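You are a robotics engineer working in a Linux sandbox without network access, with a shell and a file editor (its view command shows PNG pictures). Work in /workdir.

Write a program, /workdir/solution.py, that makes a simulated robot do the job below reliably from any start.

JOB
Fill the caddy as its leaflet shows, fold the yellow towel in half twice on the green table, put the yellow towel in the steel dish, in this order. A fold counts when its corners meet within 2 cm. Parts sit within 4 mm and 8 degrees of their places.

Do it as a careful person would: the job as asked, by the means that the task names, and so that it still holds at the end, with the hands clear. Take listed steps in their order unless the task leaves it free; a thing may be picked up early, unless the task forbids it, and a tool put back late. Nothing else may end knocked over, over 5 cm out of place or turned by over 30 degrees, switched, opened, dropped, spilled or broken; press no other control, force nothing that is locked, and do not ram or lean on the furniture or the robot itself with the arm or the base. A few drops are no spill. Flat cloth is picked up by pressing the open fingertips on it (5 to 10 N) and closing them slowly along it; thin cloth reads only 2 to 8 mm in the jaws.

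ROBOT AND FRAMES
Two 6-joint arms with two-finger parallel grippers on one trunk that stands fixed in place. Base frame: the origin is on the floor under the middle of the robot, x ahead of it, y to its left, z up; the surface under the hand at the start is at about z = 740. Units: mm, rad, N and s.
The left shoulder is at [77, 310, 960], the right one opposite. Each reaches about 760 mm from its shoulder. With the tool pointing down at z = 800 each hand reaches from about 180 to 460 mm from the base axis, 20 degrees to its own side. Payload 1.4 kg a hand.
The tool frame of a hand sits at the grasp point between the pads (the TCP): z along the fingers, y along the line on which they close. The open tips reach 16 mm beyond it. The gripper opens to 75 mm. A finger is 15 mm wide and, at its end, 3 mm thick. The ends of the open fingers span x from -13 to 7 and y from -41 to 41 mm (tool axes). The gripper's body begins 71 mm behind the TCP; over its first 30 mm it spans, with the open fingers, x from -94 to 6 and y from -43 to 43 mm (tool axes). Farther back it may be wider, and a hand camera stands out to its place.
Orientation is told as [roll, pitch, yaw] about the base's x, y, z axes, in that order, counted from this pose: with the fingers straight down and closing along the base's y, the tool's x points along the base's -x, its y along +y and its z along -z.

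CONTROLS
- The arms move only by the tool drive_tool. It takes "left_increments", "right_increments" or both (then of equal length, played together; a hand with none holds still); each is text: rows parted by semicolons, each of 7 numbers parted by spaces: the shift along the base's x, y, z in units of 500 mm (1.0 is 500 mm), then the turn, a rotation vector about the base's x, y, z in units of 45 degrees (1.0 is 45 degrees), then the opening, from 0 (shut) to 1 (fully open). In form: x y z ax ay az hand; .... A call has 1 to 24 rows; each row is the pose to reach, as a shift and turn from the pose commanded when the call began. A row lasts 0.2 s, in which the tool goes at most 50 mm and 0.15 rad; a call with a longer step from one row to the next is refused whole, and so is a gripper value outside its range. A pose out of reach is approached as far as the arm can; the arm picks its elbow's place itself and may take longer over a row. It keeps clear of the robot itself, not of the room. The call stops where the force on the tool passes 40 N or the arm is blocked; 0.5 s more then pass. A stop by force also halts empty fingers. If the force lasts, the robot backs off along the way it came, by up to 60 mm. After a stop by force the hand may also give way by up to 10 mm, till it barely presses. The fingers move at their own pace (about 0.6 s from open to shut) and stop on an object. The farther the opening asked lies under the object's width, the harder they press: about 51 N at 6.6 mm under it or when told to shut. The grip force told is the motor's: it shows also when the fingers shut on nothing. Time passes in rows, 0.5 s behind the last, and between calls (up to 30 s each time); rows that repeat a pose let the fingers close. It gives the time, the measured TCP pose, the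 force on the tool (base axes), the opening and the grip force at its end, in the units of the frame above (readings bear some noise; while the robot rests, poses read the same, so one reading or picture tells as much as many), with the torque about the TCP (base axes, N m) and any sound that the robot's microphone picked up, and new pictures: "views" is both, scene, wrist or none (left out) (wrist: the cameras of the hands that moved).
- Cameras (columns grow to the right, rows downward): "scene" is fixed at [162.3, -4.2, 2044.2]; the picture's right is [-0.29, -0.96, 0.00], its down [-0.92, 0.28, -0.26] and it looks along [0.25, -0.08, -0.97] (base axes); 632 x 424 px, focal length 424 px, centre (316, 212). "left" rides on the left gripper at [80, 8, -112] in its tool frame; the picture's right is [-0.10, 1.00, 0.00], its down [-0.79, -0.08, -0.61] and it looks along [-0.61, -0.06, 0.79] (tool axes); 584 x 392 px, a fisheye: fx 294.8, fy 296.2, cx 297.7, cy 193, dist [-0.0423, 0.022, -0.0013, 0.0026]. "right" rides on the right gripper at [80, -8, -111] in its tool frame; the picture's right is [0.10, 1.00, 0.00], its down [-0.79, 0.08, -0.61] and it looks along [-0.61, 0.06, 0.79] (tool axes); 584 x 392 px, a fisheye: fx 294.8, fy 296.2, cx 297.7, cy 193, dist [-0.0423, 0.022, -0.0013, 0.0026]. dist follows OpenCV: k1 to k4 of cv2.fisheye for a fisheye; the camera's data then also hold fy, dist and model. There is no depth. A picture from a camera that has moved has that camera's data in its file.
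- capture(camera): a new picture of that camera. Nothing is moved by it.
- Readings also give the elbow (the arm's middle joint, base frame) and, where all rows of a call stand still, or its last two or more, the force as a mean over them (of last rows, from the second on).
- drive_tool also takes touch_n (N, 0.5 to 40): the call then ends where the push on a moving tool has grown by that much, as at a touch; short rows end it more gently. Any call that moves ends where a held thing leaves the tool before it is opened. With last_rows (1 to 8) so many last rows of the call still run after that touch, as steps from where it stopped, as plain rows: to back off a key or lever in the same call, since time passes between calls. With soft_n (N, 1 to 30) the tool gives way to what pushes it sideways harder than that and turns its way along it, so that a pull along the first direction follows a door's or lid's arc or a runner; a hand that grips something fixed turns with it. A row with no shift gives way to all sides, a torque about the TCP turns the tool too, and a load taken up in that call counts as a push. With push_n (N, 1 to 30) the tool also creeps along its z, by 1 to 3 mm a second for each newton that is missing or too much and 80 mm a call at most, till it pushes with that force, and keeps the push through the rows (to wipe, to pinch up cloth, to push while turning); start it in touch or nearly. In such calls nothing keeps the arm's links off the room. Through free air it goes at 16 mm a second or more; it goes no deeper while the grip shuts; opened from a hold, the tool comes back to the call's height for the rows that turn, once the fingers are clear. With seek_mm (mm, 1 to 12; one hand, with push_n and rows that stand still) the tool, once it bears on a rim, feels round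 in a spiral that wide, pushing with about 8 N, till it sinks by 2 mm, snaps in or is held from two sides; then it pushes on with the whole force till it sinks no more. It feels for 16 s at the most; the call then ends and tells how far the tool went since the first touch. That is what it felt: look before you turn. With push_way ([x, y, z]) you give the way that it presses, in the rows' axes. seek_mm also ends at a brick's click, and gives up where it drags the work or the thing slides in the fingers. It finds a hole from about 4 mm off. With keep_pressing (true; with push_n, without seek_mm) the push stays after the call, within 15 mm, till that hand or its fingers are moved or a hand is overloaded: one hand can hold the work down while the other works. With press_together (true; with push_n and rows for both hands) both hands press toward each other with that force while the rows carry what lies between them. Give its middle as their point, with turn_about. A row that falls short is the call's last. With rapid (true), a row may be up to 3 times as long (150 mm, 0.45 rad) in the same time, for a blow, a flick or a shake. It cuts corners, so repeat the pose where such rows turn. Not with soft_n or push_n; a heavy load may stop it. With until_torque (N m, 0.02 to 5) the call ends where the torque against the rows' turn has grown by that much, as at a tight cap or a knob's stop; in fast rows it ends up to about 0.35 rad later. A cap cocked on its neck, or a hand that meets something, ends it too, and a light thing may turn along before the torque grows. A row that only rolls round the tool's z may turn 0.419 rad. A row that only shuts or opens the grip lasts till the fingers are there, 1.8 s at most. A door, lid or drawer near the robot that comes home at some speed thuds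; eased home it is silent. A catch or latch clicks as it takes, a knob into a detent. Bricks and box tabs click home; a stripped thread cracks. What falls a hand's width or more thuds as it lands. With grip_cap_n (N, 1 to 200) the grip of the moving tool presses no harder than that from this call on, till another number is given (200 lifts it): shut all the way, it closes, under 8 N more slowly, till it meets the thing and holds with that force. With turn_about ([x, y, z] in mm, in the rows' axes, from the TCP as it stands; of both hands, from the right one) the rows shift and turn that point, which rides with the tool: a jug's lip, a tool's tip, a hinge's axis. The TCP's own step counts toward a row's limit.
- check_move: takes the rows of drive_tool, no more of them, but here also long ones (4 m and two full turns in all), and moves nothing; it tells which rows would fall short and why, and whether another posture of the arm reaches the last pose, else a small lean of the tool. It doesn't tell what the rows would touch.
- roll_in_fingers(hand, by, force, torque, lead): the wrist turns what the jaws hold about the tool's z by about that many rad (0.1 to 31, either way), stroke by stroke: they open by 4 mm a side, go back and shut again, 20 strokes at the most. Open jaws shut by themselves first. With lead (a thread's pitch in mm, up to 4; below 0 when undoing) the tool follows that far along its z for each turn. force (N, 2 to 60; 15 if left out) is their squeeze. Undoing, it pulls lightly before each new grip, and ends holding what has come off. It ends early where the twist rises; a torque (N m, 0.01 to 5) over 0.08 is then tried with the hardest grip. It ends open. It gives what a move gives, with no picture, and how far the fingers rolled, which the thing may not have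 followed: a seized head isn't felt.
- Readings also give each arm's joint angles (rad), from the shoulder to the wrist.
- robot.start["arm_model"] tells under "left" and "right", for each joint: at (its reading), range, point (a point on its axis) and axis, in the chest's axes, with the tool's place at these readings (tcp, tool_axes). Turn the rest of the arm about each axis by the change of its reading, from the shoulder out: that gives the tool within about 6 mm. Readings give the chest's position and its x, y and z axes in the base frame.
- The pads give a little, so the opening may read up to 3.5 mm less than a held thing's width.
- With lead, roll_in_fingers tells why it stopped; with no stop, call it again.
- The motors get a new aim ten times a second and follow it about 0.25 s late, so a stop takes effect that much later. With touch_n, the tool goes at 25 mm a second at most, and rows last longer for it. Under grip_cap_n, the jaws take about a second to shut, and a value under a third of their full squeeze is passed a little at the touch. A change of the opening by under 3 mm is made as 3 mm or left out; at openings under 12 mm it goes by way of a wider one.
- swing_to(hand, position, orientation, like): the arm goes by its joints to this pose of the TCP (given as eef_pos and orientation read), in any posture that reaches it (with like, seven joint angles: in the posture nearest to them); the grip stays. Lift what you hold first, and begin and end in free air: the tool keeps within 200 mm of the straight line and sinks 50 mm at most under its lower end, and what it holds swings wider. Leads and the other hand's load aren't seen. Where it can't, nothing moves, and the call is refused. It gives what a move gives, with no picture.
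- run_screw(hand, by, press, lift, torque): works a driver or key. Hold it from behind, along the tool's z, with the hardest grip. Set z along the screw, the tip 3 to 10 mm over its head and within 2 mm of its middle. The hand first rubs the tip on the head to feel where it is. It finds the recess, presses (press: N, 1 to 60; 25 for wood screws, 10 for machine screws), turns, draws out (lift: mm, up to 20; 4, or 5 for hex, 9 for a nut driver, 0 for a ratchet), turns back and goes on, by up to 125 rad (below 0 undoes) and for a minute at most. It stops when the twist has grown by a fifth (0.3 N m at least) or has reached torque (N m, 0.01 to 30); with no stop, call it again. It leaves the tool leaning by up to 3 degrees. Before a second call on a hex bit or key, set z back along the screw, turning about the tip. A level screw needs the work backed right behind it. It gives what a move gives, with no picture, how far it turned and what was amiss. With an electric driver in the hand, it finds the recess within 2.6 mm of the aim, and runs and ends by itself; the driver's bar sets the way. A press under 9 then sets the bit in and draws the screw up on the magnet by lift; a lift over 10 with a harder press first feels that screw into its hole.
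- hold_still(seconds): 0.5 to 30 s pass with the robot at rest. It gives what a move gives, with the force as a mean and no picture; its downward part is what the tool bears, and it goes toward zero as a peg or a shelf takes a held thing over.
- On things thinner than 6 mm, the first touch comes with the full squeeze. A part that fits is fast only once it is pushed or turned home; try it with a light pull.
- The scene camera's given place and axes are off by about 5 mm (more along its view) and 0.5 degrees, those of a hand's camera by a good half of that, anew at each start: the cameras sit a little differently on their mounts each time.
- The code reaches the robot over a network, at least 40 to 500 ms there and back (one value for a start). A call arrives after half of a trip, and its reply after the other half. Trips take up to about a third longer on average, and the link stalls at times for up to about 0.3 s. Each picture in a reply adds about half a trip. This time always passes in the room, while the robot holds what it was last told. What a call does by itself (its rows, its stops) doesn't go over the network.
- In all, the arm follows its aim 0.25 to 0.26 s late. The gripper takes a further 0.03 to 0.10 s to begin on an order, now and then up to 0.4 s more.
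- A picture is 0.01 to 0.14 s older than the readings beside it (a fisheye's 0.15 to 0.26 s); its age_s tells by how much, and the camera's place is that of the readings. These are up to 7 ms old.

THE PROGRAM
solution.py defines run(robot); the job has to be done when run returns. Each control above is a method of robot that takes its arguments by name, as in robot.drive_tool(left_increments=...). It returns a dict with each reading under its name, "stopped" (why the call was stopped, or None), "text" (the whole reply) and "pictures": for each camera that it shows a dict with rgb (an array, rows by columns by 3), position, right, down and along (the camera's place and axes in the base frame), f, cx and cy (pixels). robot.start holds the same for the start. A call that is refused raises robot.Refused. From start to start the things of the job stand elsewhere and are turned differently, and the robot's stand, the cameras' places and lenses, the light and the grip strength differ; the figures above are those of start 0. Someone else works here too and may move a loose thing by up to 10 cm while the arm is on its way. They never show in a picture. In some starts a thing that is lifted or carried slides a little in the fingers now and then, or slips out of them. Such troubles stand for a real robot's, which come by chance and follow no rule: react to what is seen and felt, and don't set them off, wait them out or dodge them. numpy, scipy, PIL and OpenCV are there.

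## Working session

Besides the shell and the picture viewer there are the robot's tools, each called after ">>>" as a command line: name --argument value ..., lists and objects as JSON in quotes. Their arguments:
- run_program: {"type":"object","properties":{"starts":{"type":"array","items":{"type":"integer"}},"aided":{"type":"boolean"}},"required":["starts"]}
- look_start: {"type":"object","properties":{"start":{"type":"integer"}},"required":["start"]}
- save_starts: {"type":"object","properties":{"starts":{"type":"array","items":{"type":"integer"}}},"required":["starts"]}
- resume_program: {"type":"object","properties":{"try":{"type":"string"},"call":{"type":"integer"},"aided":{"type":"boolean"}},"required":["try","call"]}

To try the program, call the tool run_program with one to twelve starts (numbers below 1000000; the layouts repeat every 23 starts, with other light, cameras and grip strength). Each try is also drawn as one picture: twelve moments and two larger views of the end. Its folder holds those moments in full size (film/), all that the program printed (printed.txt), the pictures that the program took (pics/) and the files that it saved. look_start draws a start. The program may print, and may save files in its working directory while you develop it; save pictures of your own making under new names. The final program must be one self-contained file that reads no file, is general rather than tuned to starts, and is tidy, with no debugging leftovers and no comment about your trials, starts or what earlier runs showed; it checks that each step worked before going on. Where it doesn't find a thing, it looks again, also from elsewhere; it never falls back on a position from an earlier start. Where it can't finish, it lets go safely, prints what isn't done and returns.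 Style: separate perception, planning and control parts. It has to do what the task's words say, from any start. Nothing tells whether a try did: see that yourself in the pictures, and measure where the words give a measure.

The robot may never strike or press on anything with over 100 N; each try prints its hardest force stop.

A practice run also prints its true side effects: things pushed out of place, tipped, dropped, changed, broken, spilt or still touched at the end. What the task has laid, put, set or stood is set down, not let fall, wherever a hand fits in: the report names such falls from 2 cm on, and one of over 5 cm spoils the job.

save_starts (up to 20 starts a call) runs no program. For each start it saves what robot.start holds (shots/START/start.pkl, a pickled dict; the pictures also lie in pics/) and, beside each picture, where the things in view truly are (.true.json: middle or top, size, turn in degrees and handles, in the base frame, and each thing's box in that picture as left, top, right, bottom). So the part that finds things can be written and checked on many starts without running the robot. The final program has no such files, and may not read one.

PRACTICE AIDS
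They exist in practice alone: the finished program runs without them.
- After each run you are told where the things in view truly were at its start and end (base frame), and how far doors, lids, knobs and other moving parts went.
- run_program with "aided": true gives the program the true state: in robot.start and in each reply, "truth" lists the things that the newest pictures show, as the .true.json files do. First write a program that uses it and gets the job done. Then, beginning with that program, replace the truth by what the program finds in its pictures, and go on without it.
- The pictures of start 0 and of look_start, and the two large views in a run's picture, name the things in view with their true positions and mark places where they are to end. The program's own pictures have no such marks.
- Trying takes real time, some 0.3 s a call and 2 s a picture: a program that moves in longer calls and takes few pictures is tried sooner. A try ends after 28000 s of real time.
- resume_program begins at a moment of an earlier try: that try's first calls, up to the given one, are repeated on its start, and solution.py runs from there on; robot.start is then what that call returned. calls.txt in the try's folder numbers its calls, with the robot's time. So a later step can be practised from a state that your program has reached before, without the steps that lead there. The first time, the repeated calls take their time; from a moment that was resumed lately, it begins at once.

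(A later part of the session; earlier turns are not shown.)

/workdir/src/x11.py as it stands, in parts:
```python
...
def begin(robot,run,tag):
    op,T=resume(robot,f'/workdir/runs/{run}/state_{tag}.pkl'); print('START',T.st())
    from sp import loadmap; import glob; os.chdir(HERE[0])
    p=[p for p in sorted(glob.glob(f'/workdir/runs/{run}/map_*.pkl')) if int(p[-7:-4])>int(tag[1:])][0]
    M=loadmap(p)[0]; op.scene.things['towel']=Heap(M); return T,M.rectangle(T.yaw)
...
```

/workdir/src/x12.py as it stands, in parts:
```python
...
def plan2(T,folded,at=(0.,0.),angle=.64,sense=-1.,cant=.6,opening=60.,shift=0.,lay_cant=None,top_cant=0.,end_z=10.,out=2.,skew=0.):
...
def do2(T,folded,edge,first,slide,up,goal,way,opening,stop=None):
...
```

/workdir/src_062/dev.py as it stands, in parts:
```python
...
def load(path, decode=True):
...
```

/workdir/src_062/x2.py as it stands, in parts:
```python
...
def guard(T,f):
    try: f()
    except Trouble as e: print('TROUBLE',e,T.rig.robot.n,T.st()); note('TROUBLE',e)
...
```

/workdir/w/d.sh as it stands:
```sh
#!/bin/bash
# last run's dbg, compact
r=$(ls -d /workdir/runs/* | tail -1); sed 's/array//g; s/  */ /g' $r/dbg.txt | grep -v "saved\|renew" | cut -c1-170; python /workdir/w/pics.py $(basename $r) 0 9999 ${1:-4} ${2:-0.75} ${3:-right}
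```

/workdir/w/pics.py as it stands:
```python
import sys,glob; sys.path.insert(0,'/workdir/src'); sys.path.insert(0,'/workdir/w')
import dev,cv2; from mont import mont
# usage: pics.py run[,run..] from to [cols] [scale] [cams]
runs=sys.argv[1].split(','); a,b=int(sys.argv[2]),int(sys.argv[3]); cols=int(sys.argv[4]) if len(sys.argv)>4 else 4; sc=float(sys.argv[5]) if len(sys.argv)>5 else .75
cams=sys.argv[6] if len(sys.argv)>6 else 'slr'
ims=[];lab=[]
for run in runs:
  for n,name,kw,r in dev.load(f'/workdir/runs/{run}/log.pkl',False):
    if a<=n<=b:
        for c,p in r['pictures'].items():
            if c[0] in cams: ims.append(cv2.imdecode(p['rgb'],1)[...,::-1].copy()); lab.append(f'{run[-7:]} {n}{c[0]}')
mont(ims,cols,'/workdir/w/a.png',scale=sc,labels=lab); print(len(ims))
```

>>> resume_program --try "062_start67" --call 334 --aided true

```text
start 67: the program ran to its end; ended at 596 s after 30 calls; force stops 0; side effects: none; picture: runs/066_start67/film.png
truly, at the start (base frame, mm): wooden caddy middle [292.0, 138.0, 752.0], turned -81.0 degrees; lather bowl middle [388.0, 316.0, 761.0], turned 86.0 degrees; lather brush middle [448.0, 121.0, 785.0], turned 49.0 degrees; wax stick middle [407.0, 28.0, 768.0], turned 94.0 degrees; aftershave flask middle [590.0, 125.0, 785.0], turned 165.0 degrees; talc shaker middle [536.0, 60.0, 777.0], turned -19.0 degrees; beard oil middle [608.0, 265.0, 772.0], turned -174.0 degrees; soap cake middle [510.0, 186.0, 753.0], turned -7.0 degrees; bowl lid middle [531.0, 268.0, 753.0], turned -59.0 degrees; yellow towel middle [463.0, -144.0, 759.0], its own corners [[495.0, -80.0, 743.0], [361.0, -169.0, 752.0], [439.0, -304.0, 743.0], [578.0, -139.0, 745.0]], 33% lying open; green table top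 [560.0, -150.0, 740.0], turned -90.0 degrees; steel dish top [395.0, -535.0, 744.0], turned -90.0 degrees; steel dish middle [395.0, -535.0, 755.0], turned -90.0 degrees
truly, at the end (base frame, mm): wooden caddy middle [299.0, 266.0, 752.0], turned -91.0 degrees; lather bowl middle [288.0, 332.0, 768.0], turned 42.0 degrees; lather brush middle [319.0, 269.0, 792.0], turned 16.0 degrees; wax stick middle [270.0, 270.0, 775.0], turned 106.0 degrees; aftershave flask middle [316.0, 223.0, 792.0], turned 139.0 degrees; talc shaker middle [281.0, 180.0, 784.0], turned -50.0 degrees; beard oil middle [264.0, 226.0, 779.0], turned 103.0 degrees; bowl lid middle [288.0, 332.0, 796.0], turned -91.0 degrees; yellow towel middle [405.0, -524.0, 758.0], its own corners [[299.0, -586.0, 764.0], [298.0, -606.0, 749.0], [306.0, -608.0, 747.0], [356.0, -409.0, 770.0]], 33% lying open; green table top [560.0, -150.0, 740.0], turned -90.0 degrees; steel dish top [395.0, -535.0, 744.0], turned -90.0 degrees; steel dish middle [395.0, -535.0, 755.0], turned -90.0 degrees; label feeder middle [441.0, 830.0, 777.0], turned -90.0 degrees
START four 3210[296,-189,744] [6,-4,3] [2,-4,9] [8,10,24] max 15
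hang 204 tilts [0.6, 0.54, 0.3, 0.06, 0.15, 0.4, 0.25, 0.13, 0.24, 0.42, 0.6, 0.6] clear [-7, 41]
END pairs [298,-606,749][0,20,15] [306,-608,747][45,200,23]
```

```bash
cd /workdir; w/d.sh 4 0.75 right
```

```text
338 seen [-3.5 2. 6. ]
342 down four 3210[296,-189,744] [6,-4,3] [2,-4,9] [8,10,24] max 15 tips
343 width 8.0
345 pinched four 3210[305,-188,744] [30,18,6] [26,18,11] [17,17,28] max 34 tips [ 319. -165. 753.]
346 width 7.6
348 lifted pairs [419,-116,1005][-2,5,17] [269,-76,798][152,-37,199] tips [ 405. -110. 1000.]
351 over pairs [500,-467,963][-2,9,15] [414,-378,752][89,-91,203] tips [ 488. -465. 958.]
354 half pairs [421,-523,891][-3,4,18] [410,-380,747][16,-144,136] tips [ 409. -518. 888.]
357 laid pairs [326,-592,753][25,184,17] [323,-593,760][-9,0,17] tips [ 312. -587. 758.]
361 out pairs [298,-606,749][0,20,15] [306,-608,747][45,200,23] tips
364 rect pairs [298,-606,749][0,20,15] [306,-608,747][45,200,23] [ 394.2 -524.3 750. ] [189.6 207.7] 39.43
10
```

View /workdir/w/a.png

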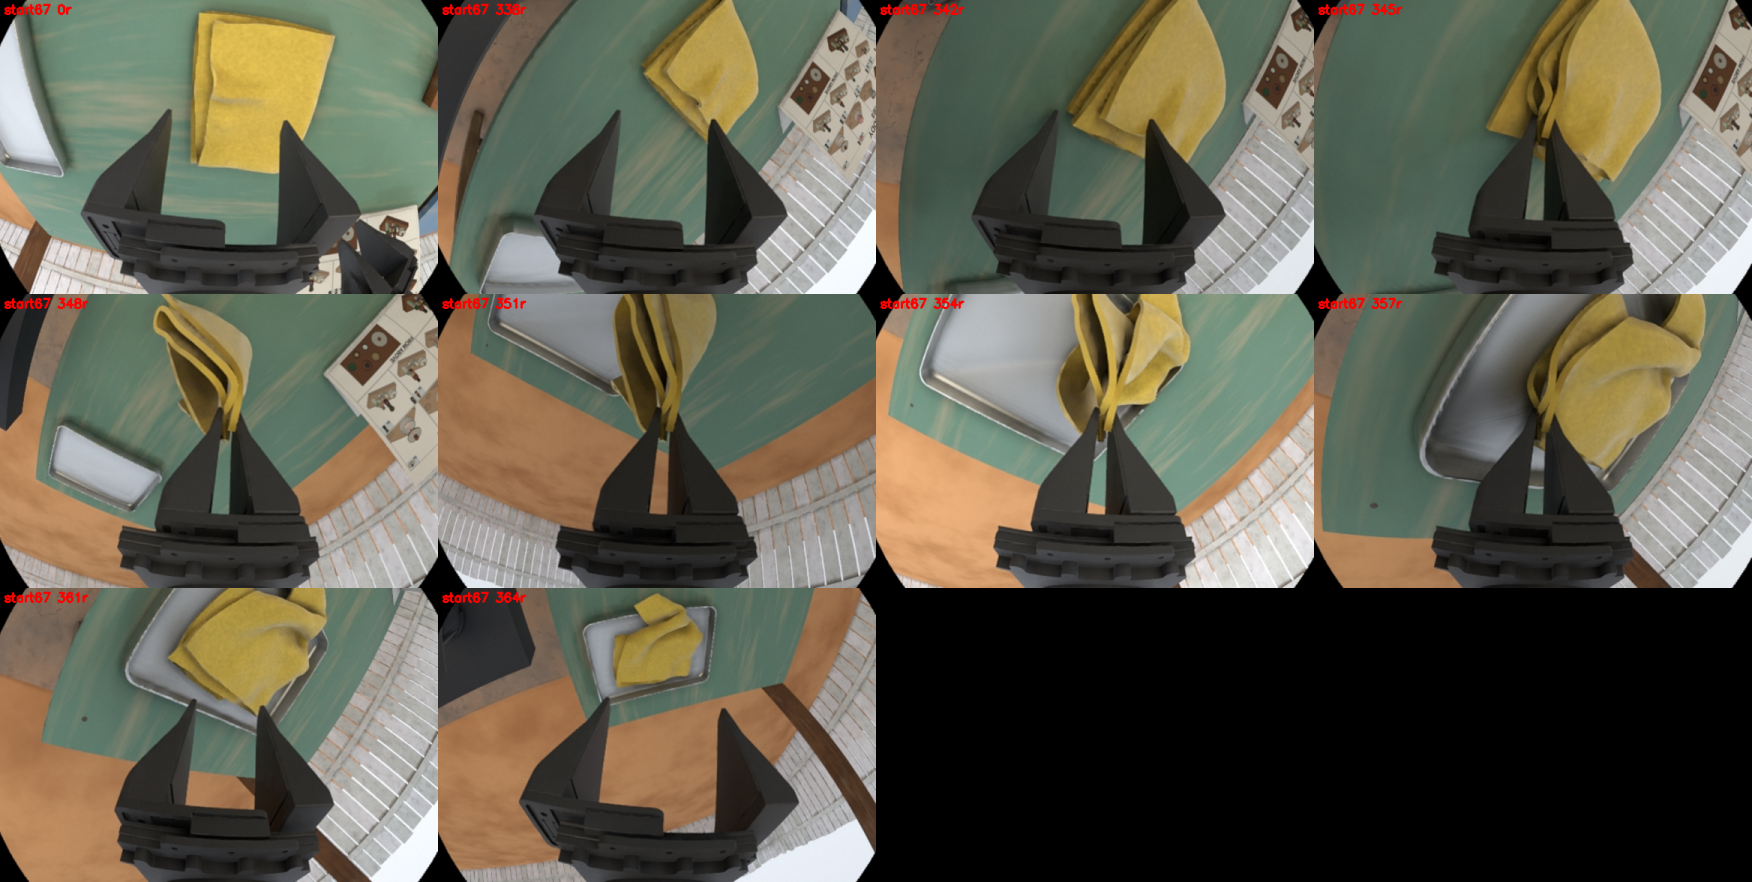

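```bash
cd /workdir; cat > solution.py <<'E'
import sys; sys.path.insert(0,'/workdir/src')
from x12 import *
def run(robot):
    T,f=begin(robot,'062_start67','r334')
    guard(T,lambda: do2(T,f,*plan2(T,f,at=(45.,0.),angle=math.pi/2,sense=-1.,opening=64.,out=3.)))
E
```

```text
(no output)
```

>>> resume_program --try "062_start67" --call 334 --aided true

```text
start 67: the program ran to its end; ended at 602 s after 34 calls; force stops 0; side effects: none; picture: runs/067_start67/film.png
truly, at the start (base frame, mm): wooden caddy middle [292.0, 138.0, 752.0], turned -81.0 degrees; lather bowl middle [388.0, 316.0, 761.0], turned 86.0 degrees; lather brush middle [448.0, 121.0, 785.0], turned 49.0 degrees; wax stick middle [407.0, 28.0, 768.0], turned 94.0 degrees; aftershave flask middle [590.0, 125.0, 785.0], turned 165.0 degrees; talc shaker middle [536.0, 60.0, 777.0], turned -19.0 degrees; beard oil middle [608.0, 265.0, 772.0], turned -174.0 degrees; soap cake middle [510.0, 186.0, 753.0], turned -7.0 degrees; bowl lid middle [531.0, 268.0, 753.0], turned -59.0 degrees; yellow towel middle [463.0, -144.0, 759.0], its own corners [[495.0, -80.0, 743.0], [361.0, -169.0, 752.0], [439.0, -304.0, 743.0], [578.0, -139.0, 745.0]], 33% lying open; green table top [560.0, -150.0, 740.0], turned -90.0 degrees; steel dish top [395.0, -535.0, 744.0], turned -90.0 degrees; steel dish middle [395.0, -535.0, 755.0], turned -90.0 degrees
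truly, at the end (base frame, mm): wooden caddy middle [299.0, 266.0, 752.0], turned -91.0 degrees; lather bowl middle [288.0, 332.0, 768.0], turned 42.0 degrees; lather brush middle [319.0, 269.0, 792.0], turned 16.0 degrees; wax stick middle [270.0, 270.0, 775.0], turned 106.0 degrees; aftershave flask middle [316.0, 223.0, 792.0], turned 139.0 degrees; talc shaker middle [281.0, 180.0, 784.0], turned -50.0 degrees; beard oil middle [264.0, 226.0, 779.0], turned 103.0 degrees; bowl lid middle [288.0, 332.0, 796.0], turned -91.0 degrees; yellow towel middle [447.0, -510.0, 759.0], its own corners [[298.0, -549.0, 758.0], [287.0, -574.0, 747.0], [420.0, -368.0, 743.0], [490.0, -378.0, 743.0]], 44% lying open; green table top [560.0, -150.0, 740.0], turned -90.0 degrees; steel dish top [395.0, -535.0, 744.0], turned -90.0 degrees; steel dish middle [395.0, -535.0, 755.0], turned -90.0 degrees; label feeder middle [441.0, 830.0, 777.0], turned -90.0 degrees
START four 3210[296,-189,744] [6,-4,3] [2,-4,9] [8,10,24] max 15
hang 184 tilts [0.6, 0.54, 0.3, 0.06, 0.2, 0.4, 0.25, 0.19, 0.26, 0.42, 0.62, 0.61] clear [47, 55]
END pairs [420,-368,743][70,-8,0] [287,-574,747][10,25,11]
```

```bash
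cd /workdir; w/d.sh 4 0.75 right
```

```text
338 seen [0.5 0.5 6. ]
342 down four 3210[296,-189,743] [6,-4,4] [2,-4,9] [7,11,26] max 16 tips
343 width 8.0
345 pinched four 3210[306,-167,744] [2,-6,4] [-3,-3,9] [-3,19,31] max 25 tips [ 329. -149. 752.]
346 width 4.6
348 lifted four 3201[363,-67,743] [-5,-37,0] [24,-20,244] [28,-60,245] max 66 tips [ 413. -107. 981.]
352 over pairs [467,-393,743][73,16,0] [474,-510,939][-5,48,1] tips [ 497. -485. 934.]
355 half pairs [469,-381,743][71,6,0] [407,-550,875][-10,46,8] tips [ 422. -522. 877.]
358 laid pairs [420,-368,743][70,-8,1] [299,-578,747][5,28,28] tips [ 324. -567. 757.]
359 cut None ['right hand out of reach, approached as far as the arm can: row 8 (row 8: joint 4 at its end (1 is at the shoulder); short by 15.0 mm and 0.0 rad)']
361 out pairs [420,-368,743][70,-8,0] [287,-574,747][10,25,11] tips
368 rect pairs [420,-368,743][70,-8,0] [287,-574,747][10,25,11] [ 439.4 -513.1 750. ] [210.4 272.5] 25.82
11
```

View /workdir/w/a.png

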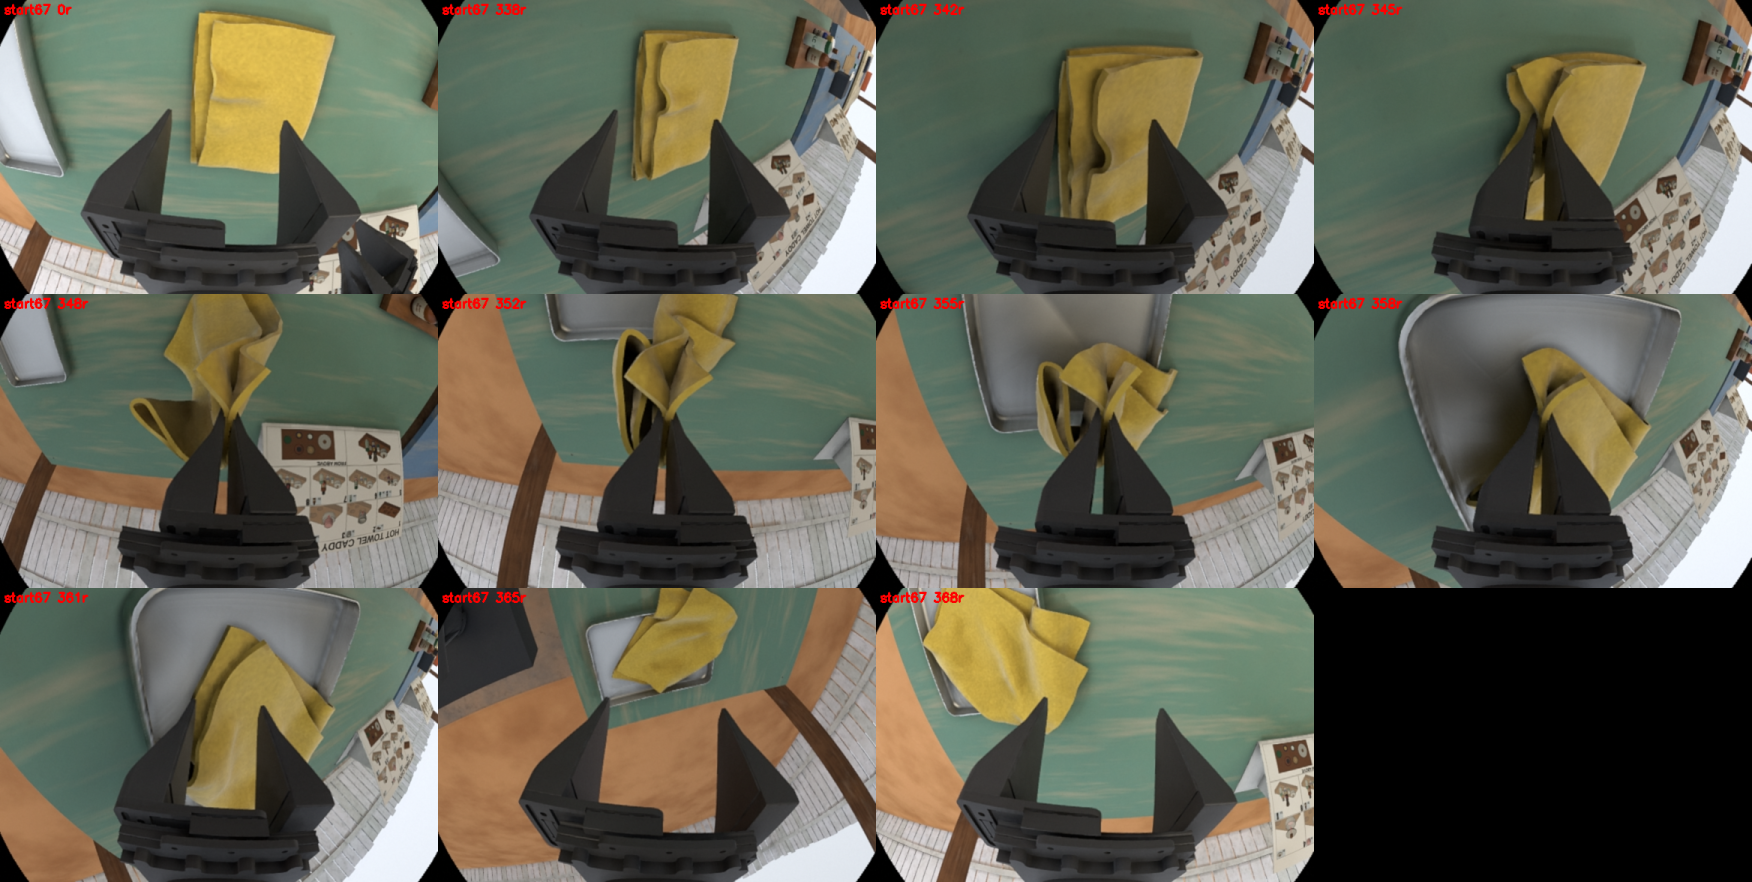

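```bash
cd /workdir; for s in 58 65 66 67 61; do echo "== $s"; sed 's/array//g; s/  */ /g' runs/062_start$s/dbg.txt | awk '/ == /{f=1} f' | grep -E "==|pinch |pinched|lifted|over |laid|pressed|opened|rect" | head -9 | cut -c1-140; done; python w/pics.py 062_start67 340 9999 4 0.75 right
```

```text
== 58
20 == bowl left 7 21.7
31 hover bowl [ 0.3 -0.2 14.5] True
37 == soap left 14 61.9
48 hover soap [-4.3 2.8 14.9] True
55 == lid left 7 94.0
66 hover lid [ 1.8 -1.6 14.6] True
71 == wax right 7 120.8
83 hover wax [-2. -1.1 8.7] True
89 == oil left 14 155.8
== 65
20 == bowl left 7 22.2
31 hover bowl [ 0.6 0.5 14.2] True
37 == soap left 7 61.0
48 hover soap [ 0.4 0.4 12.3] True
55 == lid left 7 90.8
66 hover lid [-0.1 2. 12.2] True
71 == wax left 23 115.8
81 hover wax [-0.9 2.4 14. ] True
87 == oil left 32 143.3
== 66
20 == bowl left 32 26.9
31 hover bowl [ 2.1 0. 13.4] True
37 == soap left 7 73.6
47 hover soap [-1.3 -1.7 12.1] True
54 == lid left 23 108.6
64 hover lid [ 0.8 1.2 14.3] True
69 == wax right 40 138.8
81 hover wax [ 1.1 -2.8 10.4] True
87 == oil left 7 178.9
== 67
20 == bowl left 7 21.2
31 hover bowl [-0.3 -1.3 12.2] True
37 == soap left 7 60.9
47 hover soap [-2.1 -0.6 11.7] True
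54 == lid left 7 90.0
64 hover lid [-1.4 -2.3 14. ] True
69 == wax right 7 114.6
81 hover wax [-3.9 -0.6 9.8] True
87 == oil left 23 149.5
== 61
20 == bowl left 7 20.6
31 hover bowl [-1.2 0.8 14.1] True
37 == soap left 23 58.2
47 hover soap [-1.8 -0.8 15.5] True
54 == lid left 7 85.0
64 hover lid [ 0.3 1.1 14.8] True
68 hover lid [-2.2 -1.1 9.2] True
73 == wax left 7 114.9
83 hover wax [ 0.6 1.3 14.5] True
9
```

View /workdir/w/a.png

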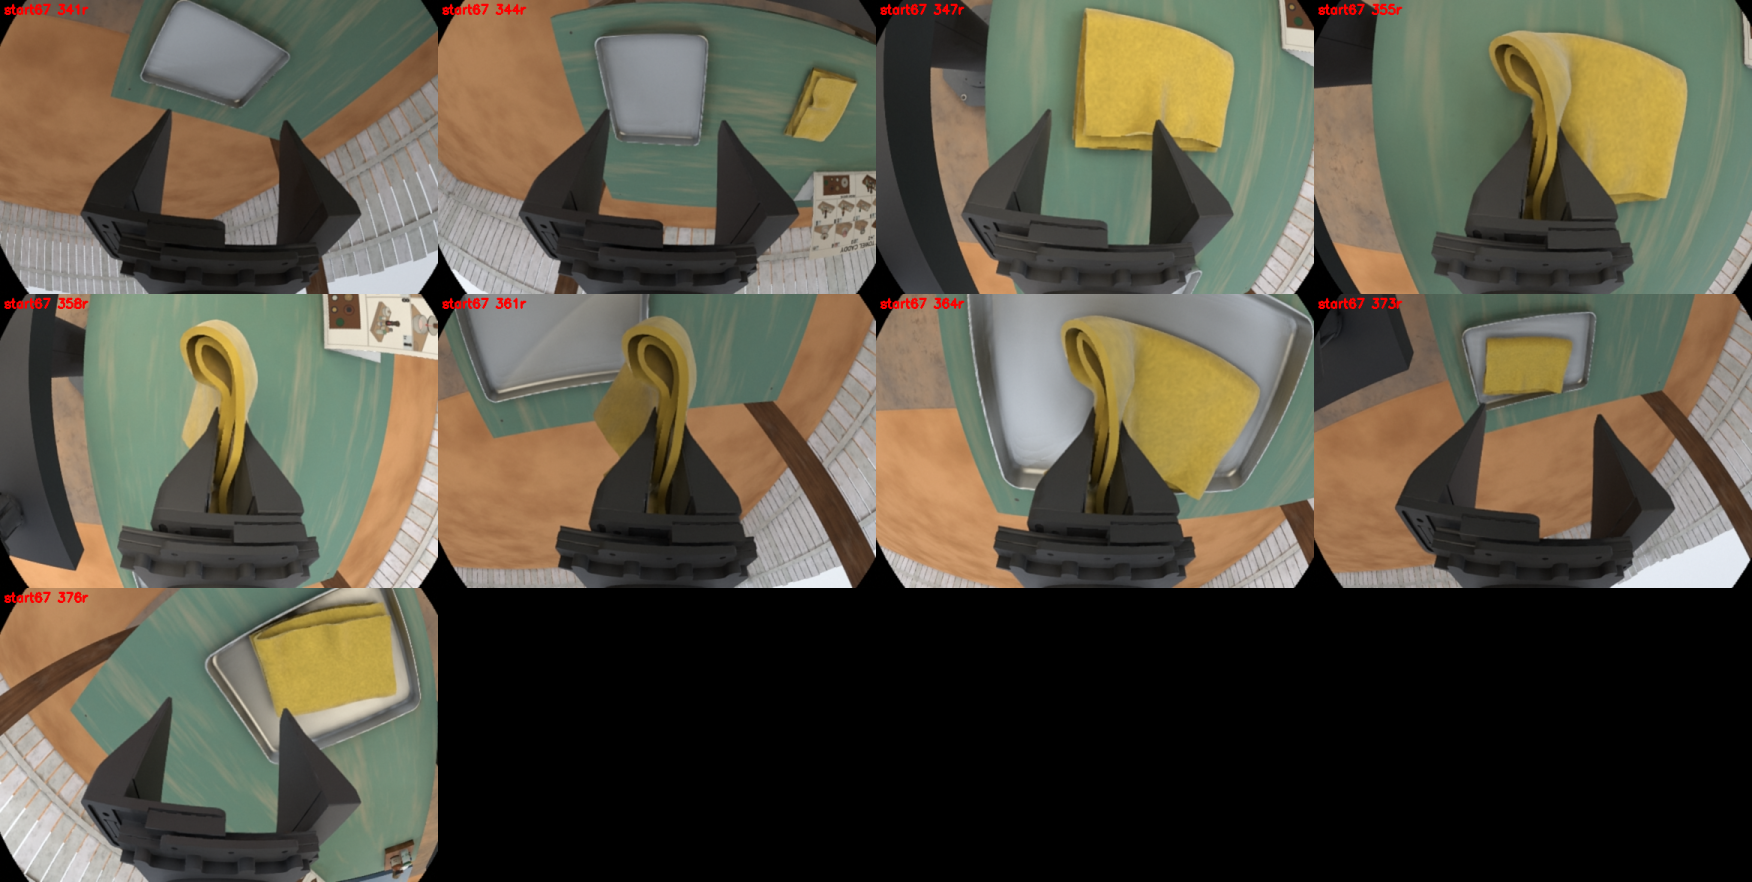

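```bash
cd /workdir; for s in 58 65 66 67 61 62 68; do echo "== $s"; sed 's/array//g; s/  */ /g' runs/062_start$s/dbg.txt | awk '/ == four/{f=1} f' | grep -E "==|pinch |pinched|lifted|over |laid|pressed|opened|rect" | head -10 | sed 's/ tips.*//' | cut -c1-130; done
```

```text
== 58
378 == four 2310[325,-232,743] [16,-8,4] [-1,0,9] [19,15,33] max 25
388 rect four 2310[325,-232,743] [16,-8,4] [-1,0,9] [19,15,33] max 25 2 (([ 443.4, -151. , 743. ]), 0.03, ([206.3, 151.2]), 7)
403 pinch right 70.0 14.0 tilt 10.81 width 11.5
405 pinched four 3210[337,-225,744] [-8,14,9] [-11,11,26] [42,3,70] max 53
408 lifted four 3120[382,-207,971] [4,-26,1] [2,-1,10] [57,-18,56] max 60
413 over four 1320[329,-552,970] [5,-28,1] [1,-22,14] [-76,-12,55] max 82
416 laid four 1230[488,-550,765] [8,-29,5] [20,-49,18] [-42,-14,66] max 70
420 pressed four 2130[505,-573,747] [-15,30,3] [12,-32,3] [-53,10,57] max 77
422 opened four 1230[469,-533,747] [21,-27,0] [40,-49,5] [15,-37,34] max 63
428 rect four 1230[454,-533,747] [18,-16,1] [36,-21,4] [9,-18,40] max 42 2 (([ 424.9, -631. , 750. ]), 0.4, ([195.2, 163. ]), 12)
== 65
300 == four 3210[313,-209,743] [2,1,6] [7,-11,8] [1,6,29] max 18
310 rect four 3210[313,-209,743] [2,1,6] [7,-11,8] [1,6,29] max 18 2 (([ 397.2, -124.3, 743. ]), 0.22, ([203.5, 150.9]), 6)
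325 pinch right 70.0 14.0 tilt 10.81 width 10.9
327 pinched four 3210[307,-184,743] [6,-10,27] [8,-22,28] [24,-19,48] max 31
330 lifted four 3210[369,-157,963] [22,-26,16] [26,-40,18] [36,-32,41] max 48
333 over four 3210[455,-413,965] [18,-27,14] [20,-43,16] [32,-36,44] max 48
336 laid four 3210[296,-413,767] [19,-35,14] [16,-46,20] [33,-43,51] max 54
340 pressed four 3120[285,-427,747] [16,-30,4] [18,-20,4] [28,-30,48] max 40
341 opened four 3210[288,-447,747] [22,-17,0] [19,-27,1] [5,-10,13] max 33
345 rect four 3210[288,-447,747] [24,-15,0] [21,-25,1] [6,-9,12] max 33 2 (([ 386.3, -388.1, 750. ]), 0.15, ([209.3, 152.5]), 6)
== 66
369 == four 3210[297,-185,743] [-1,0,6] [-2,-10,9] [2,20,21] max 30
379 rect four 3210[297,-185,743] [-1,0,6] [-2,-10,9] [2,20,21] max 30 2 (([ 388.6, -112.9, 743. ]), 0.03, ([200.3, 152.1]), 4)
394 pinch right 70.0 14.0 tilt 17.82 width 12.4
396 pinched four 3210[306,-164,761] [23,-14,3] [15,-23,13] [23,2,33] max 27
399 lifted four 3210[384,-165,963] [23,-12,10] [15,-20,20] [22,5,41] max 26
403 over four 3210[462,-577,983] [22,-13,13] [14,-16,26] [20,15,35] max 32
406 laid four 3210[313,-589,795] [22,-13,7] [21,-18,20] [29,12,32] max 31
410 pressed four 3210[293,-586,771] [24,-15,6] [23,-20,19] [33,11,31] max 34
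411 opened four 3210[268,-602,747] [12,-1,5] [7,-10,9] [8,21,21] max 31
418 rect four 3210[267,-604,747] [12,-1,5] [7,-9,10] [8,22,19] max 31 2 (([ 364.6, -542.4, 750. ]), -0.08, ([198.4, 149.4]), 9)
== 67
328 == four 3210[296,-189,744] [6,-4,3] [2,-4,9] [8,10,24] max 15
338 rect four 3210[296,-189,744] [6,-4,3] [2,-4,9] [8,10,24] max 15 2 (([ 384.8, -122.1, 743. ]), -0.03, ([200.3, 149.5]), 3)
353 pinch right 70.0 14.0 tilt 25.11 width 10.6
355 pinched four 3210[296,-167,759] [20,-15,1] [28,-24,14] [37,-13,48] max 40
358 lifted four 2310[391,-184,969] [-21,15,2] [7,-9,14] [17,1,48] max 41
361 over four 3210[456,-577,993] [16,-17,7] [26,-21,23] [32,5,49] max 33
364 laid four 3210[310,-578,804] [17,-14,3] [30,-20,20] [43,3,44] max 43
368 pressed four 3210[292,-579,782] [17,-14,3] [31,-20,19] [44,3,43] max 44
369 opened four 3120[272,-596,747] [-1,-2,5] [13,-9,5] [3,13,26] max 24
376 rect four 3120[271,-597,747] [-1,-2,5] [14,-8,5] [3,14,27] max 25 2 (([ 364.8, -551.6, 750. ]), -0.23, ([202.5, 147.7]), 7)
== 61
571 == four 3210[329,-205,743] [3,-2,5] [0,-8,13] [3,6,23] max 15
581 rect four 3210[329,-205,743] [3,-2,5] [0,-8,13] [3,6,23] max 15 2 (([ 412.1, -125.9, 743. ]), 0.1, ([200.2, 146.8]), 3)
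596 pinch right 70.0 14.0 tilt 12.21 width 14.6
598 pinched four 3210[327,-179,751] [9,-14,11] [16,-22,39] [25,-13,39] max 28
601 lifted four 3210[414,-179,967] [3,-9,9] [11,-17,31] [17,-6,36] max 21
604 over four 3210[467,-534,975] [1,-7,11] [8,-15,35] [16,-4,38] max 17
607 laid four 3210[298,-517,776] [20,-28,14] [23,-29,41] [35,-21,45] max 41
611 pressed four 3210[285,-519,755] [18,-26,5] [20,-27,35] [32,-19,40] max 37
612 opened four 3210[292,-533,747] [14,-22,0] [0,-27,5] [-1,-13,11] max 27
616 rect four 3210[292,-533,747] [13,-23,0] [-2,-27,5] [-2,-13,11] max 27 2 (([ 386.2, -485.2, 750. ]), 0.01, ([203.7, 153.9]), 4)
== 62
540 == four 0123[295,-183,743] [3,0,8] [-6,4,13] [12,18,25] max 23
550 rect four 0123[295,-183,743] [3,0,8] [-6,4,13] [12,18,25] max 23 2 (([ 385.7, -111.2, 743. ]), -0.01, ([197.5, 147.1]), 5)
565 pinch right 70.0 14.0 tilt 38.38 width 12.9
567 pinched four 0132[335,-179,762] [-6,-2,11] [3,19,40] [-9,5,48] max 23
570 lifted four 0132[410,-177,969] [-5,-2,12] [4,19,40] [-8,5,48] max 23
573 over four 0132[534,-495,1014] [-5,6,12] [7,39,22] [-7,38,35] max 40
576 laid four 0132[396,-498,826] [-2,6,15] [12,38,22] [3,35,39] max 40
580 pressed four 0132[378,-497,802] [-2,6,15] [13,38,22] [4,36,39] max 40
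581 opened four 0123[313,-496,751] [-4,8,1] [-5,12,6] [14,25,21] max 29
588 rect four 0123[313,-496,750] [-4,7,1] [-6,11,6] [13,25,21] max 28 2 (([ 406.2, -472.9, 750. ]), -0.55, ([194., 156.]), 15)
== 68
439 == four 2301[306,-166,743] [4,-2,6] [6,-9,12] [7,7,30] max 16
449 rect four 2301[306,-166,743] [4,-2,6] [6,-9,12] [7,7,30] max 16 2 (([ 405.4, -118.8, 743. ]), -0.18, ([205.2, 149.9]), 7)
463 pinch right 70.0 14.0 tilt 10.81 width 9.0
465 pinched four 2301[307,-147,765] [4,-14,11] [3,-15,25] [27,-7,44] max 28
468 lifted four 2301[391,-163,978] [-2,-12,16] [1,-14,32] [23,-3,55] max 26
472 over four 2301[294,-474,978] [-8,9,17] [-12,14,33] [-28,-5,54] max 28
475 laid four 2301[456,-471,784] [-6,9,21] [-6,13,38] [-23,-7,61] max 27
479 pressed four 2301[478,-475,755] [3,8,20] [3,10,43] [-19,-2,63] max 25
480 opened four 2301[471,-473,747] [8,12,3] [20,17,7] [42,1,14] max 42
484 rect four 2301[472,-472,747] [9,12,3] [22,14,8] [42,-4,15] max 42 2 (([ 404.8, -534.8, 750. ]), -0.05, ([204.3, 158.7]), 10)
```

```bash
cd /workdir; python - <<'E'
import pickle,json,glob,numpy as np
s=pickle.load(open('shots/0/start.pkl','rb'))
for j in s['arm_model']['right']['joints'] if 'joints' in s['arm_model']['right'] else []: print(j['range'])
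print(s['arm_model']['right'].keys())
import re
for k in range(23):
    t=json.load(open(sorted(glob.glob(f'shots/{k}/pics/*scene*.true.json'))[0]))
    t=t if isinstance(t,list) else t.get('things',t)
    out=[]
    for e in (t if isinstance(t,list) else [dict(v,name=n) for n,v in t.items()]):
        if e['name'] in('steel dish','green table'): out.append((e['name'][:5],e.get('top') or e.get('middle'),e.get('turn')))
    print(k,out)
E
grep -n "DISH_" src/c_things.py src/d_*.py | head; cat src/e_space.py
```

```text
dict_keys(['at', 'range', 'point', 'axis', 'slides', 'tcp', 'tool_axes'])
0 [('green', [610.0, -150.0, 740.0], None), ('steel', [445.0, -535.0, 744.0], None)]
1 [('green', [560.0, -200.0, 740.0], None), ('steel', [395.0, -585.0, 744.0], None), ('steel', None, None)]
2 [('green', [560.0, 0.0, 740.0], None), ('steel', [395.0, -385.0, 744.0], None), ('steel', None, None)]
3 [('green', [460.0, -250.0, 740.0], None), ('steel', [295.0, -635.0, 744.0], None)]
4 [('green', [560.0, -150.0, 740.0], None), ('steel', [395.0, -535.0, 744.0], None), ('steel', None, None)]
5 [('green', [560.0, -200.0, 740.0], None), ('steel', [395.0, -585.0, 744.0], None), ('steel', None, None)]
6 [('green', [510.0, -100.0, 740.0], None), ('steel', [345.0, -485.0, 744.0], None)]
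7 [('green', [560.0, -200.0, 740.0], None), ('steel', [395.0, -585.0, 744.0], None), ('steel', None, None)]
8 [('green', [510.0, -100.0, 740.0], None), ('steel', [345.0, -485.0, 744.0], None)]
9 [('green', [460.0, -150.0, 740.0], None), ('steel', [295.0, -535.0, 744.0], None)]
10 [('green', [560.0, -100.0, 740.0], None), ('steel', [395.0, -485.0, 744.0], None)]
11 [('green', [610.0, -50.0, 740.0], None), ('steel', [445.0, -435.0, 744.0], None)]
12 [('green', [560.0, -250.0, 740.0], None), ('steel', [395.0, -635.0, 744.0], None)]
13 [('green', [510.0, -150.0, 740.0], None), ('steel', [345.0, -535.0, 744.0], None)]
14 [('green', [460.0, -150.0, 740.0], None), ('steel', [295.0, -535.0, 744.0], None)]
15 [('green', [560.0, -100.0, 740.0], None), ('steel', [395.0, -485.0, 744.0], None)]
16 [('green', [610.0, -50.0, 740.0], None), ('steel', [445.0, -435.0, 744.0], None)]
17 [('green', [560.0, -250.0, 740.0], None), ('steel', [395.0, -635.0, 744.0], None)]
18 [('green', [560.0, -50.0, 740.0], None), ('steel', [395.0, -435.0, 744.0], None)]
19 [('green', [560.0, 0.0, 740.0], None), ('steel', [395.0, -385.0, 744.0], None), ('steel', None, None)]
20 [('green', [560.0, -150.0, 740.0], None), ('steel', [395.0, -535.0, 744.0], None)]
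21 [('green', [560.0, -150.0, 740.0], None), ('steel', [395.0, -535.0, 744.0], None)]
22 [('green', [560.0, -150.0, 740.0], None), ('steel', [395.0, -535.0, 744.0], None)]
src/c_things.py:299:DISH_HALF = np.array([142.5, 107.5, 15.0])
src/c_things.py:300:DISH_FLOOR = TABLE_Z + 4.0
src/c_things.py:342:    points = grid.points(TABLE_Z + 2 * DISH_HALF[2])
src/c_things.py:344:    score, pose = search_slab(layer, grid, np.radians(np.arange(-90.0, 90.0, 2.0)), DISH_HALF[:2], lambda local: True)
src/c_things.py:345:    return Block.box(pose.shifted(DISH_HALF[2] * UP), DISH_HALF) if score > 0.3 else None
from d_scene import *  # build: drop

# ======================================================================================
# Planning: free space, routes and viewpoints
# ======================================================================================
FULL_OPENING = 75.0
TIP_REACH = 19.0
ROW_STEP, ROW_TURN = 45.0, 0.13


def other(side):
    return SIDES[1 - SIDES.index(side)]


def straight(start, end, step=ROW_STEP, turn=ROW_TURN):
    """Poses along a straight line, at most `step` mm and `turn` rad apart."""
    twist = start.twist_to(end)
    count = max(1, math.ceil(max(np.linalg.norm(twist[:3]) / step, np.linalg.norm(twist[3:]) / turn) - 1e-6))
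    return [start.nudged(twist * (k + 1) / count) for k in range(count)]


@functools.lru_cache(maxsize=None)
def hand_balls(side, opening):
    """The hand as balls (x, y, z, radius) in its tool frame."""
    balls = []
    for sign in (1.0, -1.0):
        for z in (TIP_REACH - 2, 8.0, 0.0, -8.0, -16.0, -24.0, -32.0, -42.0, -54.0):
            thick, far = finger_thickness(z), finger_far_edge(z)
            for share in np.linspace(0.0, 1.0, 2 + int((6.0 - far) / 12)):
                x = 5.0 + share * (far - 4.0)
                balls.append((x, sign * (opening / 2 + 1.0 + thick * (1.0 - 0.6 * share) - 2.0), z, 2.0))
                balls.append((x, sign * (opening / 2 + 2.0), z, 2.0))
    balls += [(x, y, -72.0, 13.0) for x in np.linspace(-88, -5, 6) for y in np.linspace(-38, 38, 6)]
    balls += [(-44.0, 0.0, z, 33.0) for z in (-105.0, -135.0, -165.0)]
    across = 8.0 if side == "left" else -8.0
    balls += [(x, across, -122.0, 7.0) for x in np.linspace(-5, 65, 6)] + [(88.0, across, -121.0, 22.0)]
    return np.array(balls)


def tip_pose(point, axes):
    """The hand with these axes whose fingertips reach down to `point`."""
    tips = axes @ np.array([0.0, 0.0, TIP_REACH])
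    lowest = tips[2] - 6.5 * abs(axes[2, 0])
    return Pose(np.asarray(point, float) - (tips[0], tips[1], lowest), axes)


class Space:
    """What the arms must keep clear of, and ways for them that do."""

    def __init__(self, scene):
        self.scene, self.calibration = scene, scene.calibration
        self.kinematics = {side: errors.kinematics for side, errors in self.calibration.errors.items()}
        post = Shape((0, 0), (68, 0, "black"), (68, 300, "black"), (0, 300, "black"))
        self.body = [PLATE, Block.box(Pose((-60.0, 0.0, 1300.0), np.eye(3)), (60.0, 60.0, 600.0))]
        self.body += [Solid.standing(post, self.kinematics[side].base) for side in SIDES]
        self.arms = {}

    def reaches(self, side, pose, least=0.04):
        kinematics = self.kinematics[side]
        margin = kinematics.margin(pose)
        if margin < least - 0.1 or margin > least + 0.25:
            return margin > least
        return kinematics.margin(self.calibration.reading_for(side, pose)) > least

    def balls(self, side, pose, opening, load=None):
        """The hand, what it holds (balls in the tool frame), the wrist and the forearm as balls."""
        hand = hand_balls(side, round(opening))
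        hand = hand if load is None else np.vstack([hand, load])
        kinematics = self.kinematics[side]
        joints = kinematics.chain(kinematics.inverse(pose)[0])[1]
        links = [joints[3] + share * (joints[2] - joints[3]) for share in np.linspace(0.0, 0.8, 5)]
        links += [joints[4], (joints[3] + joints[4]) / 2]
        return np.vstack([np.column_stack([pose.to_world(hand[:, :3]), hand[:, 3]]),
                          np.column_stack([links, np.full(len(links), 38.0)])])

    def note_arm(self, side, pose, opening):
        self.arms[side] = self.balls(side, pose, opening)

    @staticmethod
    def gap(first, second):
        """The least distance between two arms' balls, less the berth that the robot itself gives their links."""
        radii = [balls[:, 3] + 14.0 * (balls[:, 3] > 30.0) for balls in (first, second)]
        return float(np.min(distance.cdist(first[:, :3], second[:, :3]) - radii[0][:, None] - radii[1]))

    def clearance(self, side, pose, opening, load=None, ignore=()):
        """The least distance from the arm to the things, the robot's body and (unless ignored) the other arm."""
        balls = self.balls(side, pose, opening, load)
        gaps = [min(thing.gap(balls) for thing in self.body)]
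        if gaps[0] < 35.0:
            as_read = self.balls(side, self.calibration.reading_for(side, pose), opening)
            gaps.append(min(thing.gap(as_read) for thing in self.body) - 6.0)
        gaps += [thing.gap(balls) for name, thing in self.scene.things.items() if name not in ignore]
        bulky = balls[balls[:, 3] > 5.0]
        gaps.append(np.min(bulky[:, 2] - bulky[:, 3]) - TABLE_Z)
        if other(side) in self.arms and "arm" not in ignore:
            gaps.append(self.gap(balls, self.arms[other(side)]) - 10.0)
        return float(min(gaps))

    def lifted(self, side, pose, z):
        """The pose at another height, drawn back toward the shoulder as far as reach demands."""
        back = -heading(self.kinematics[side].azimuth(pose.p))
        for retreat in np.arange(0.0, 200.0, 12.0):
            trial = Pose(at_height(pose.p + retreat * back, z), pose.R)
            if self.reaches(side, trial, 0.07):
                return trial
        return None

    def sweep(self, side, start, end):
        """Poses on the way that the joints take from one pose to another, with the height kept even."""
        kinematics = self.kinematics[side]
        first, last = kinematics.inverse(start)[0], kinematics.inverse(end)[0]
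        count = max(len(straight(start, end)), math.ceil(np.abs(last - first)[0] * 550 / ROW_STEP),
                    math.ceil(np.abs(last - first)[3:].max() / ROW_TURN * 0.8))
        poses = []
        for share in np.arange(1, count) / count:
            pose = kinematics.forward(first + share * (last - first))
            level = Pose(at_height(pose.p, start.p[2] + share * (end.p[2] - start.p[2])), pose.R)
            poses.append(level if kinematics.margin(level) > 0.16 else pose)
        return poses + [end]

    def route(self, side, start, goal, opening, load=None, ignore=(), margin=18.0):
        """True poses that lead from start to goal, as low as the things between them allow; None if none do."""
        ends = [self.clearance(side, pose, opening, load, ignore) for pose in (start, goal)]
        best = (-np.inf, None)
        low, high = sorted((start.p[2], goal.p[2]))
        for z in [None] + [z for z in np.arange(low + 30.0, max(high, 1000.0) + 31.0, 35.0)]:
            first, last = (pose if z is None or pose.p[2] >= z else self.lifted(side, pose, z)
                           for pose in (start, goal))
            if first is None or last is None:
                continue
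            way = (straight(start, first) if first is not start else []) + self.sweep(side, first, last)
            way += straight(last, goal) if last is not goal else []
            slack = np.inf
            for before, after in zip([start] + way, way):
                for pose in (before.toward(after, 0.5), after):
                    need = min(margin, *(end - 1.0 + 0.15 * np.linalg.norm((pose.p - place.p)[:2])
                                         for end, place in zip(ends, (start, goal))))
                    slack = min(slack, self.clearance(side, pose, opening, load, ignore) - need)
                if slack < best[0]:
                    break
            if slack > best[0] and all(self.reaches(side, pose, 0.0) for pose in way):
                best = (slack, way)
            if best[0] >= 0.0:
                break
        return best[1] if best[0] > -0.5 * margin else None

    def viewpoint(self, side, points, heights, near=None, avoid=(), turns=(0.0, 0.5, -0.5, 1.1, -1.1, 1.6, -1.6)):
        """The hand pose whose camera shows most of the points, seen steeply; None if there is none."""
        mount, kinematics = self.calibration.mounts[side], self.kinematics[side]
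        middle = points.mean(axis=0)
        azimuth = kinematics.azimuth(middle)
        trials = []
        for turn, tilt, height, aim in itertools.product(turns, (-0.15, 0.0, 0.2, 0.4, 0.6, 0.8), heights,
                                                         (0.15, 0.3, 0.45)):
            axes = rot_z(azimuth) @ rot((0.0, -tilt, 0.0)) @ rot_z(turn) @ FINGERS_DOWN
            sight = axes @ np.array([-math.sin(aim), 0.0, math.cos(aim)])
            eye = middle + sight * height / sight[2]
            pose = Pose(eye - axes @ mount.p, axes)
            if sight[2] > -0.4 or kinematics.margin(pose) < 0.05 or np.linalg.norm((pose.p - kinematics.base)[:2]) < 200.0:
                continue
            local = (points - eye) @ axes
            ahead, across = np.arctan2(-local[:, 0], local[:, 2]), np.arctan2(local[:, 1], local[:, 2])
            shown = (ahead > 0.05) & (ahead < 0.52) & (np.abs(across) < 0.8)
            steep = (eye - points)[:, 2] / np.linalg.norm(eye - points, axis=1)
            score = np.mean(shown * steep) - 0.02 * abs(turn) - 0.05 * abs(aim - 0.3)
            score -= 0.0 if near is None else 1e-4 * np.linalg.norm(pose.p - near.p)
            score -= sum(0.5 for seen in avoid if np.linalg.norm(seen - eye) < 70.0)
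            trials.append((score, pose))
        for score, pose in sorted(trials, key=lambda trial: -trial[0]):
            if self.reaches(side, pose, 0.12) and self.clearance(side, pose, FULL_OPENING) > 25.0:
                return pose
        return None
```

```bash
cd /workdir; python - <<'E'
import pickle
s=pickle.load(open('shots/0/start.pkl','rb'))
print(s['arm_model']['right']['range'])
E
sed -n '/^class Kinematics/,/^class /p' src/b_calib.py | head -90; grep -n "def hand_axes" -A8 src/*.py; sed -n '/def follow/,/def settle/p' src/f_rig.py
```

```text
[[-2.58309, 3.01942], [-1.53589, 2.05949], [0.0, 0.0], [0.03491, 3.05433], [-1.53589, 1.53589], [0.03491, 3.10669], [-2.05949, 2.05949]]
src/a_geom.py:61:def hand_axes(yaw, tilt=0.0, lean=0.0):
src/a_geom.py-62-    """Tool axes: fingers down, camera looking along `yaw`, tips tilted that way and leant to its left."""
src/a_geom.py-63-    return rot_z(yaw) @ rot((lean, 0.0, 0.0)) @ rot((0.0, -tilt, 0.0)) @ FINGERS_DOWN
src/a_geom.py-64-
src/a_geom.py-65-
src/a_geom.py-66-class Pose:
src/a_geom.py-67-    """A rigid placement: position p (mm) and axes R (as columns)."""
src/a_geom.py-68-
src/a_geom.py-69-    def __init__(self, p, R):
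    def follow(self, ways, step=45.0, turn=0.13, rest=1, openings=None, **options):
        """Move the hands through true poses on straight lines; all hands pass their n-th pose together."""
        paths = {side: [] for side in ways}
        for k in range(max(len(way) for way in ways.values())):
            legs = {}
            for side, way in ways.items():
                start = paths[side][-1] if paths[side] else self.arms[side].aim
                legs[side] = (start, self.calibration.reading_for(side, way[min(k, len(way) - 1)]))
            count = max(len(straight(start, end, step, turn)) for start, end in legs.values())
            for side, (start, end) in legs.items():
                paths[side] += [start.toward(end, (n + 1) / count) for n in range(count)]
        return self.drive({side: path + path[-1:] * rest for side, path in paths.items()}, openings, **options)

    def move(self, side, *way, opening=None, **options):
        return self.follow({side: way}, openings=None if opening is None else {side: [opening]}, **options)

    def play(self, side, poses, openings=None):
        """Move the hand through true poses, one a row."""
        path = [self.calibration.reading_for(side, pose) for pose in poses]
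        return self.drive({side: straight(self.arms[side].aim, path[0]) + path[1:]}, openings and {side: openings})

    def nudge(self, twists, step=20.0, rest=1, **options):
        """Shift the commands by these twists, whatever they were."""
        paths = {side: straight(self.arms[side].aim, self.arms[side].aim.nudged(twist), step, 0.1)
                 for side, twist in twists.items()}
        return self.drive({side: path + path[-1:] * rest for side, path in paths.items()}, **options)

    def settle(self, goals, tolerance=0.6, rounds=3):
```

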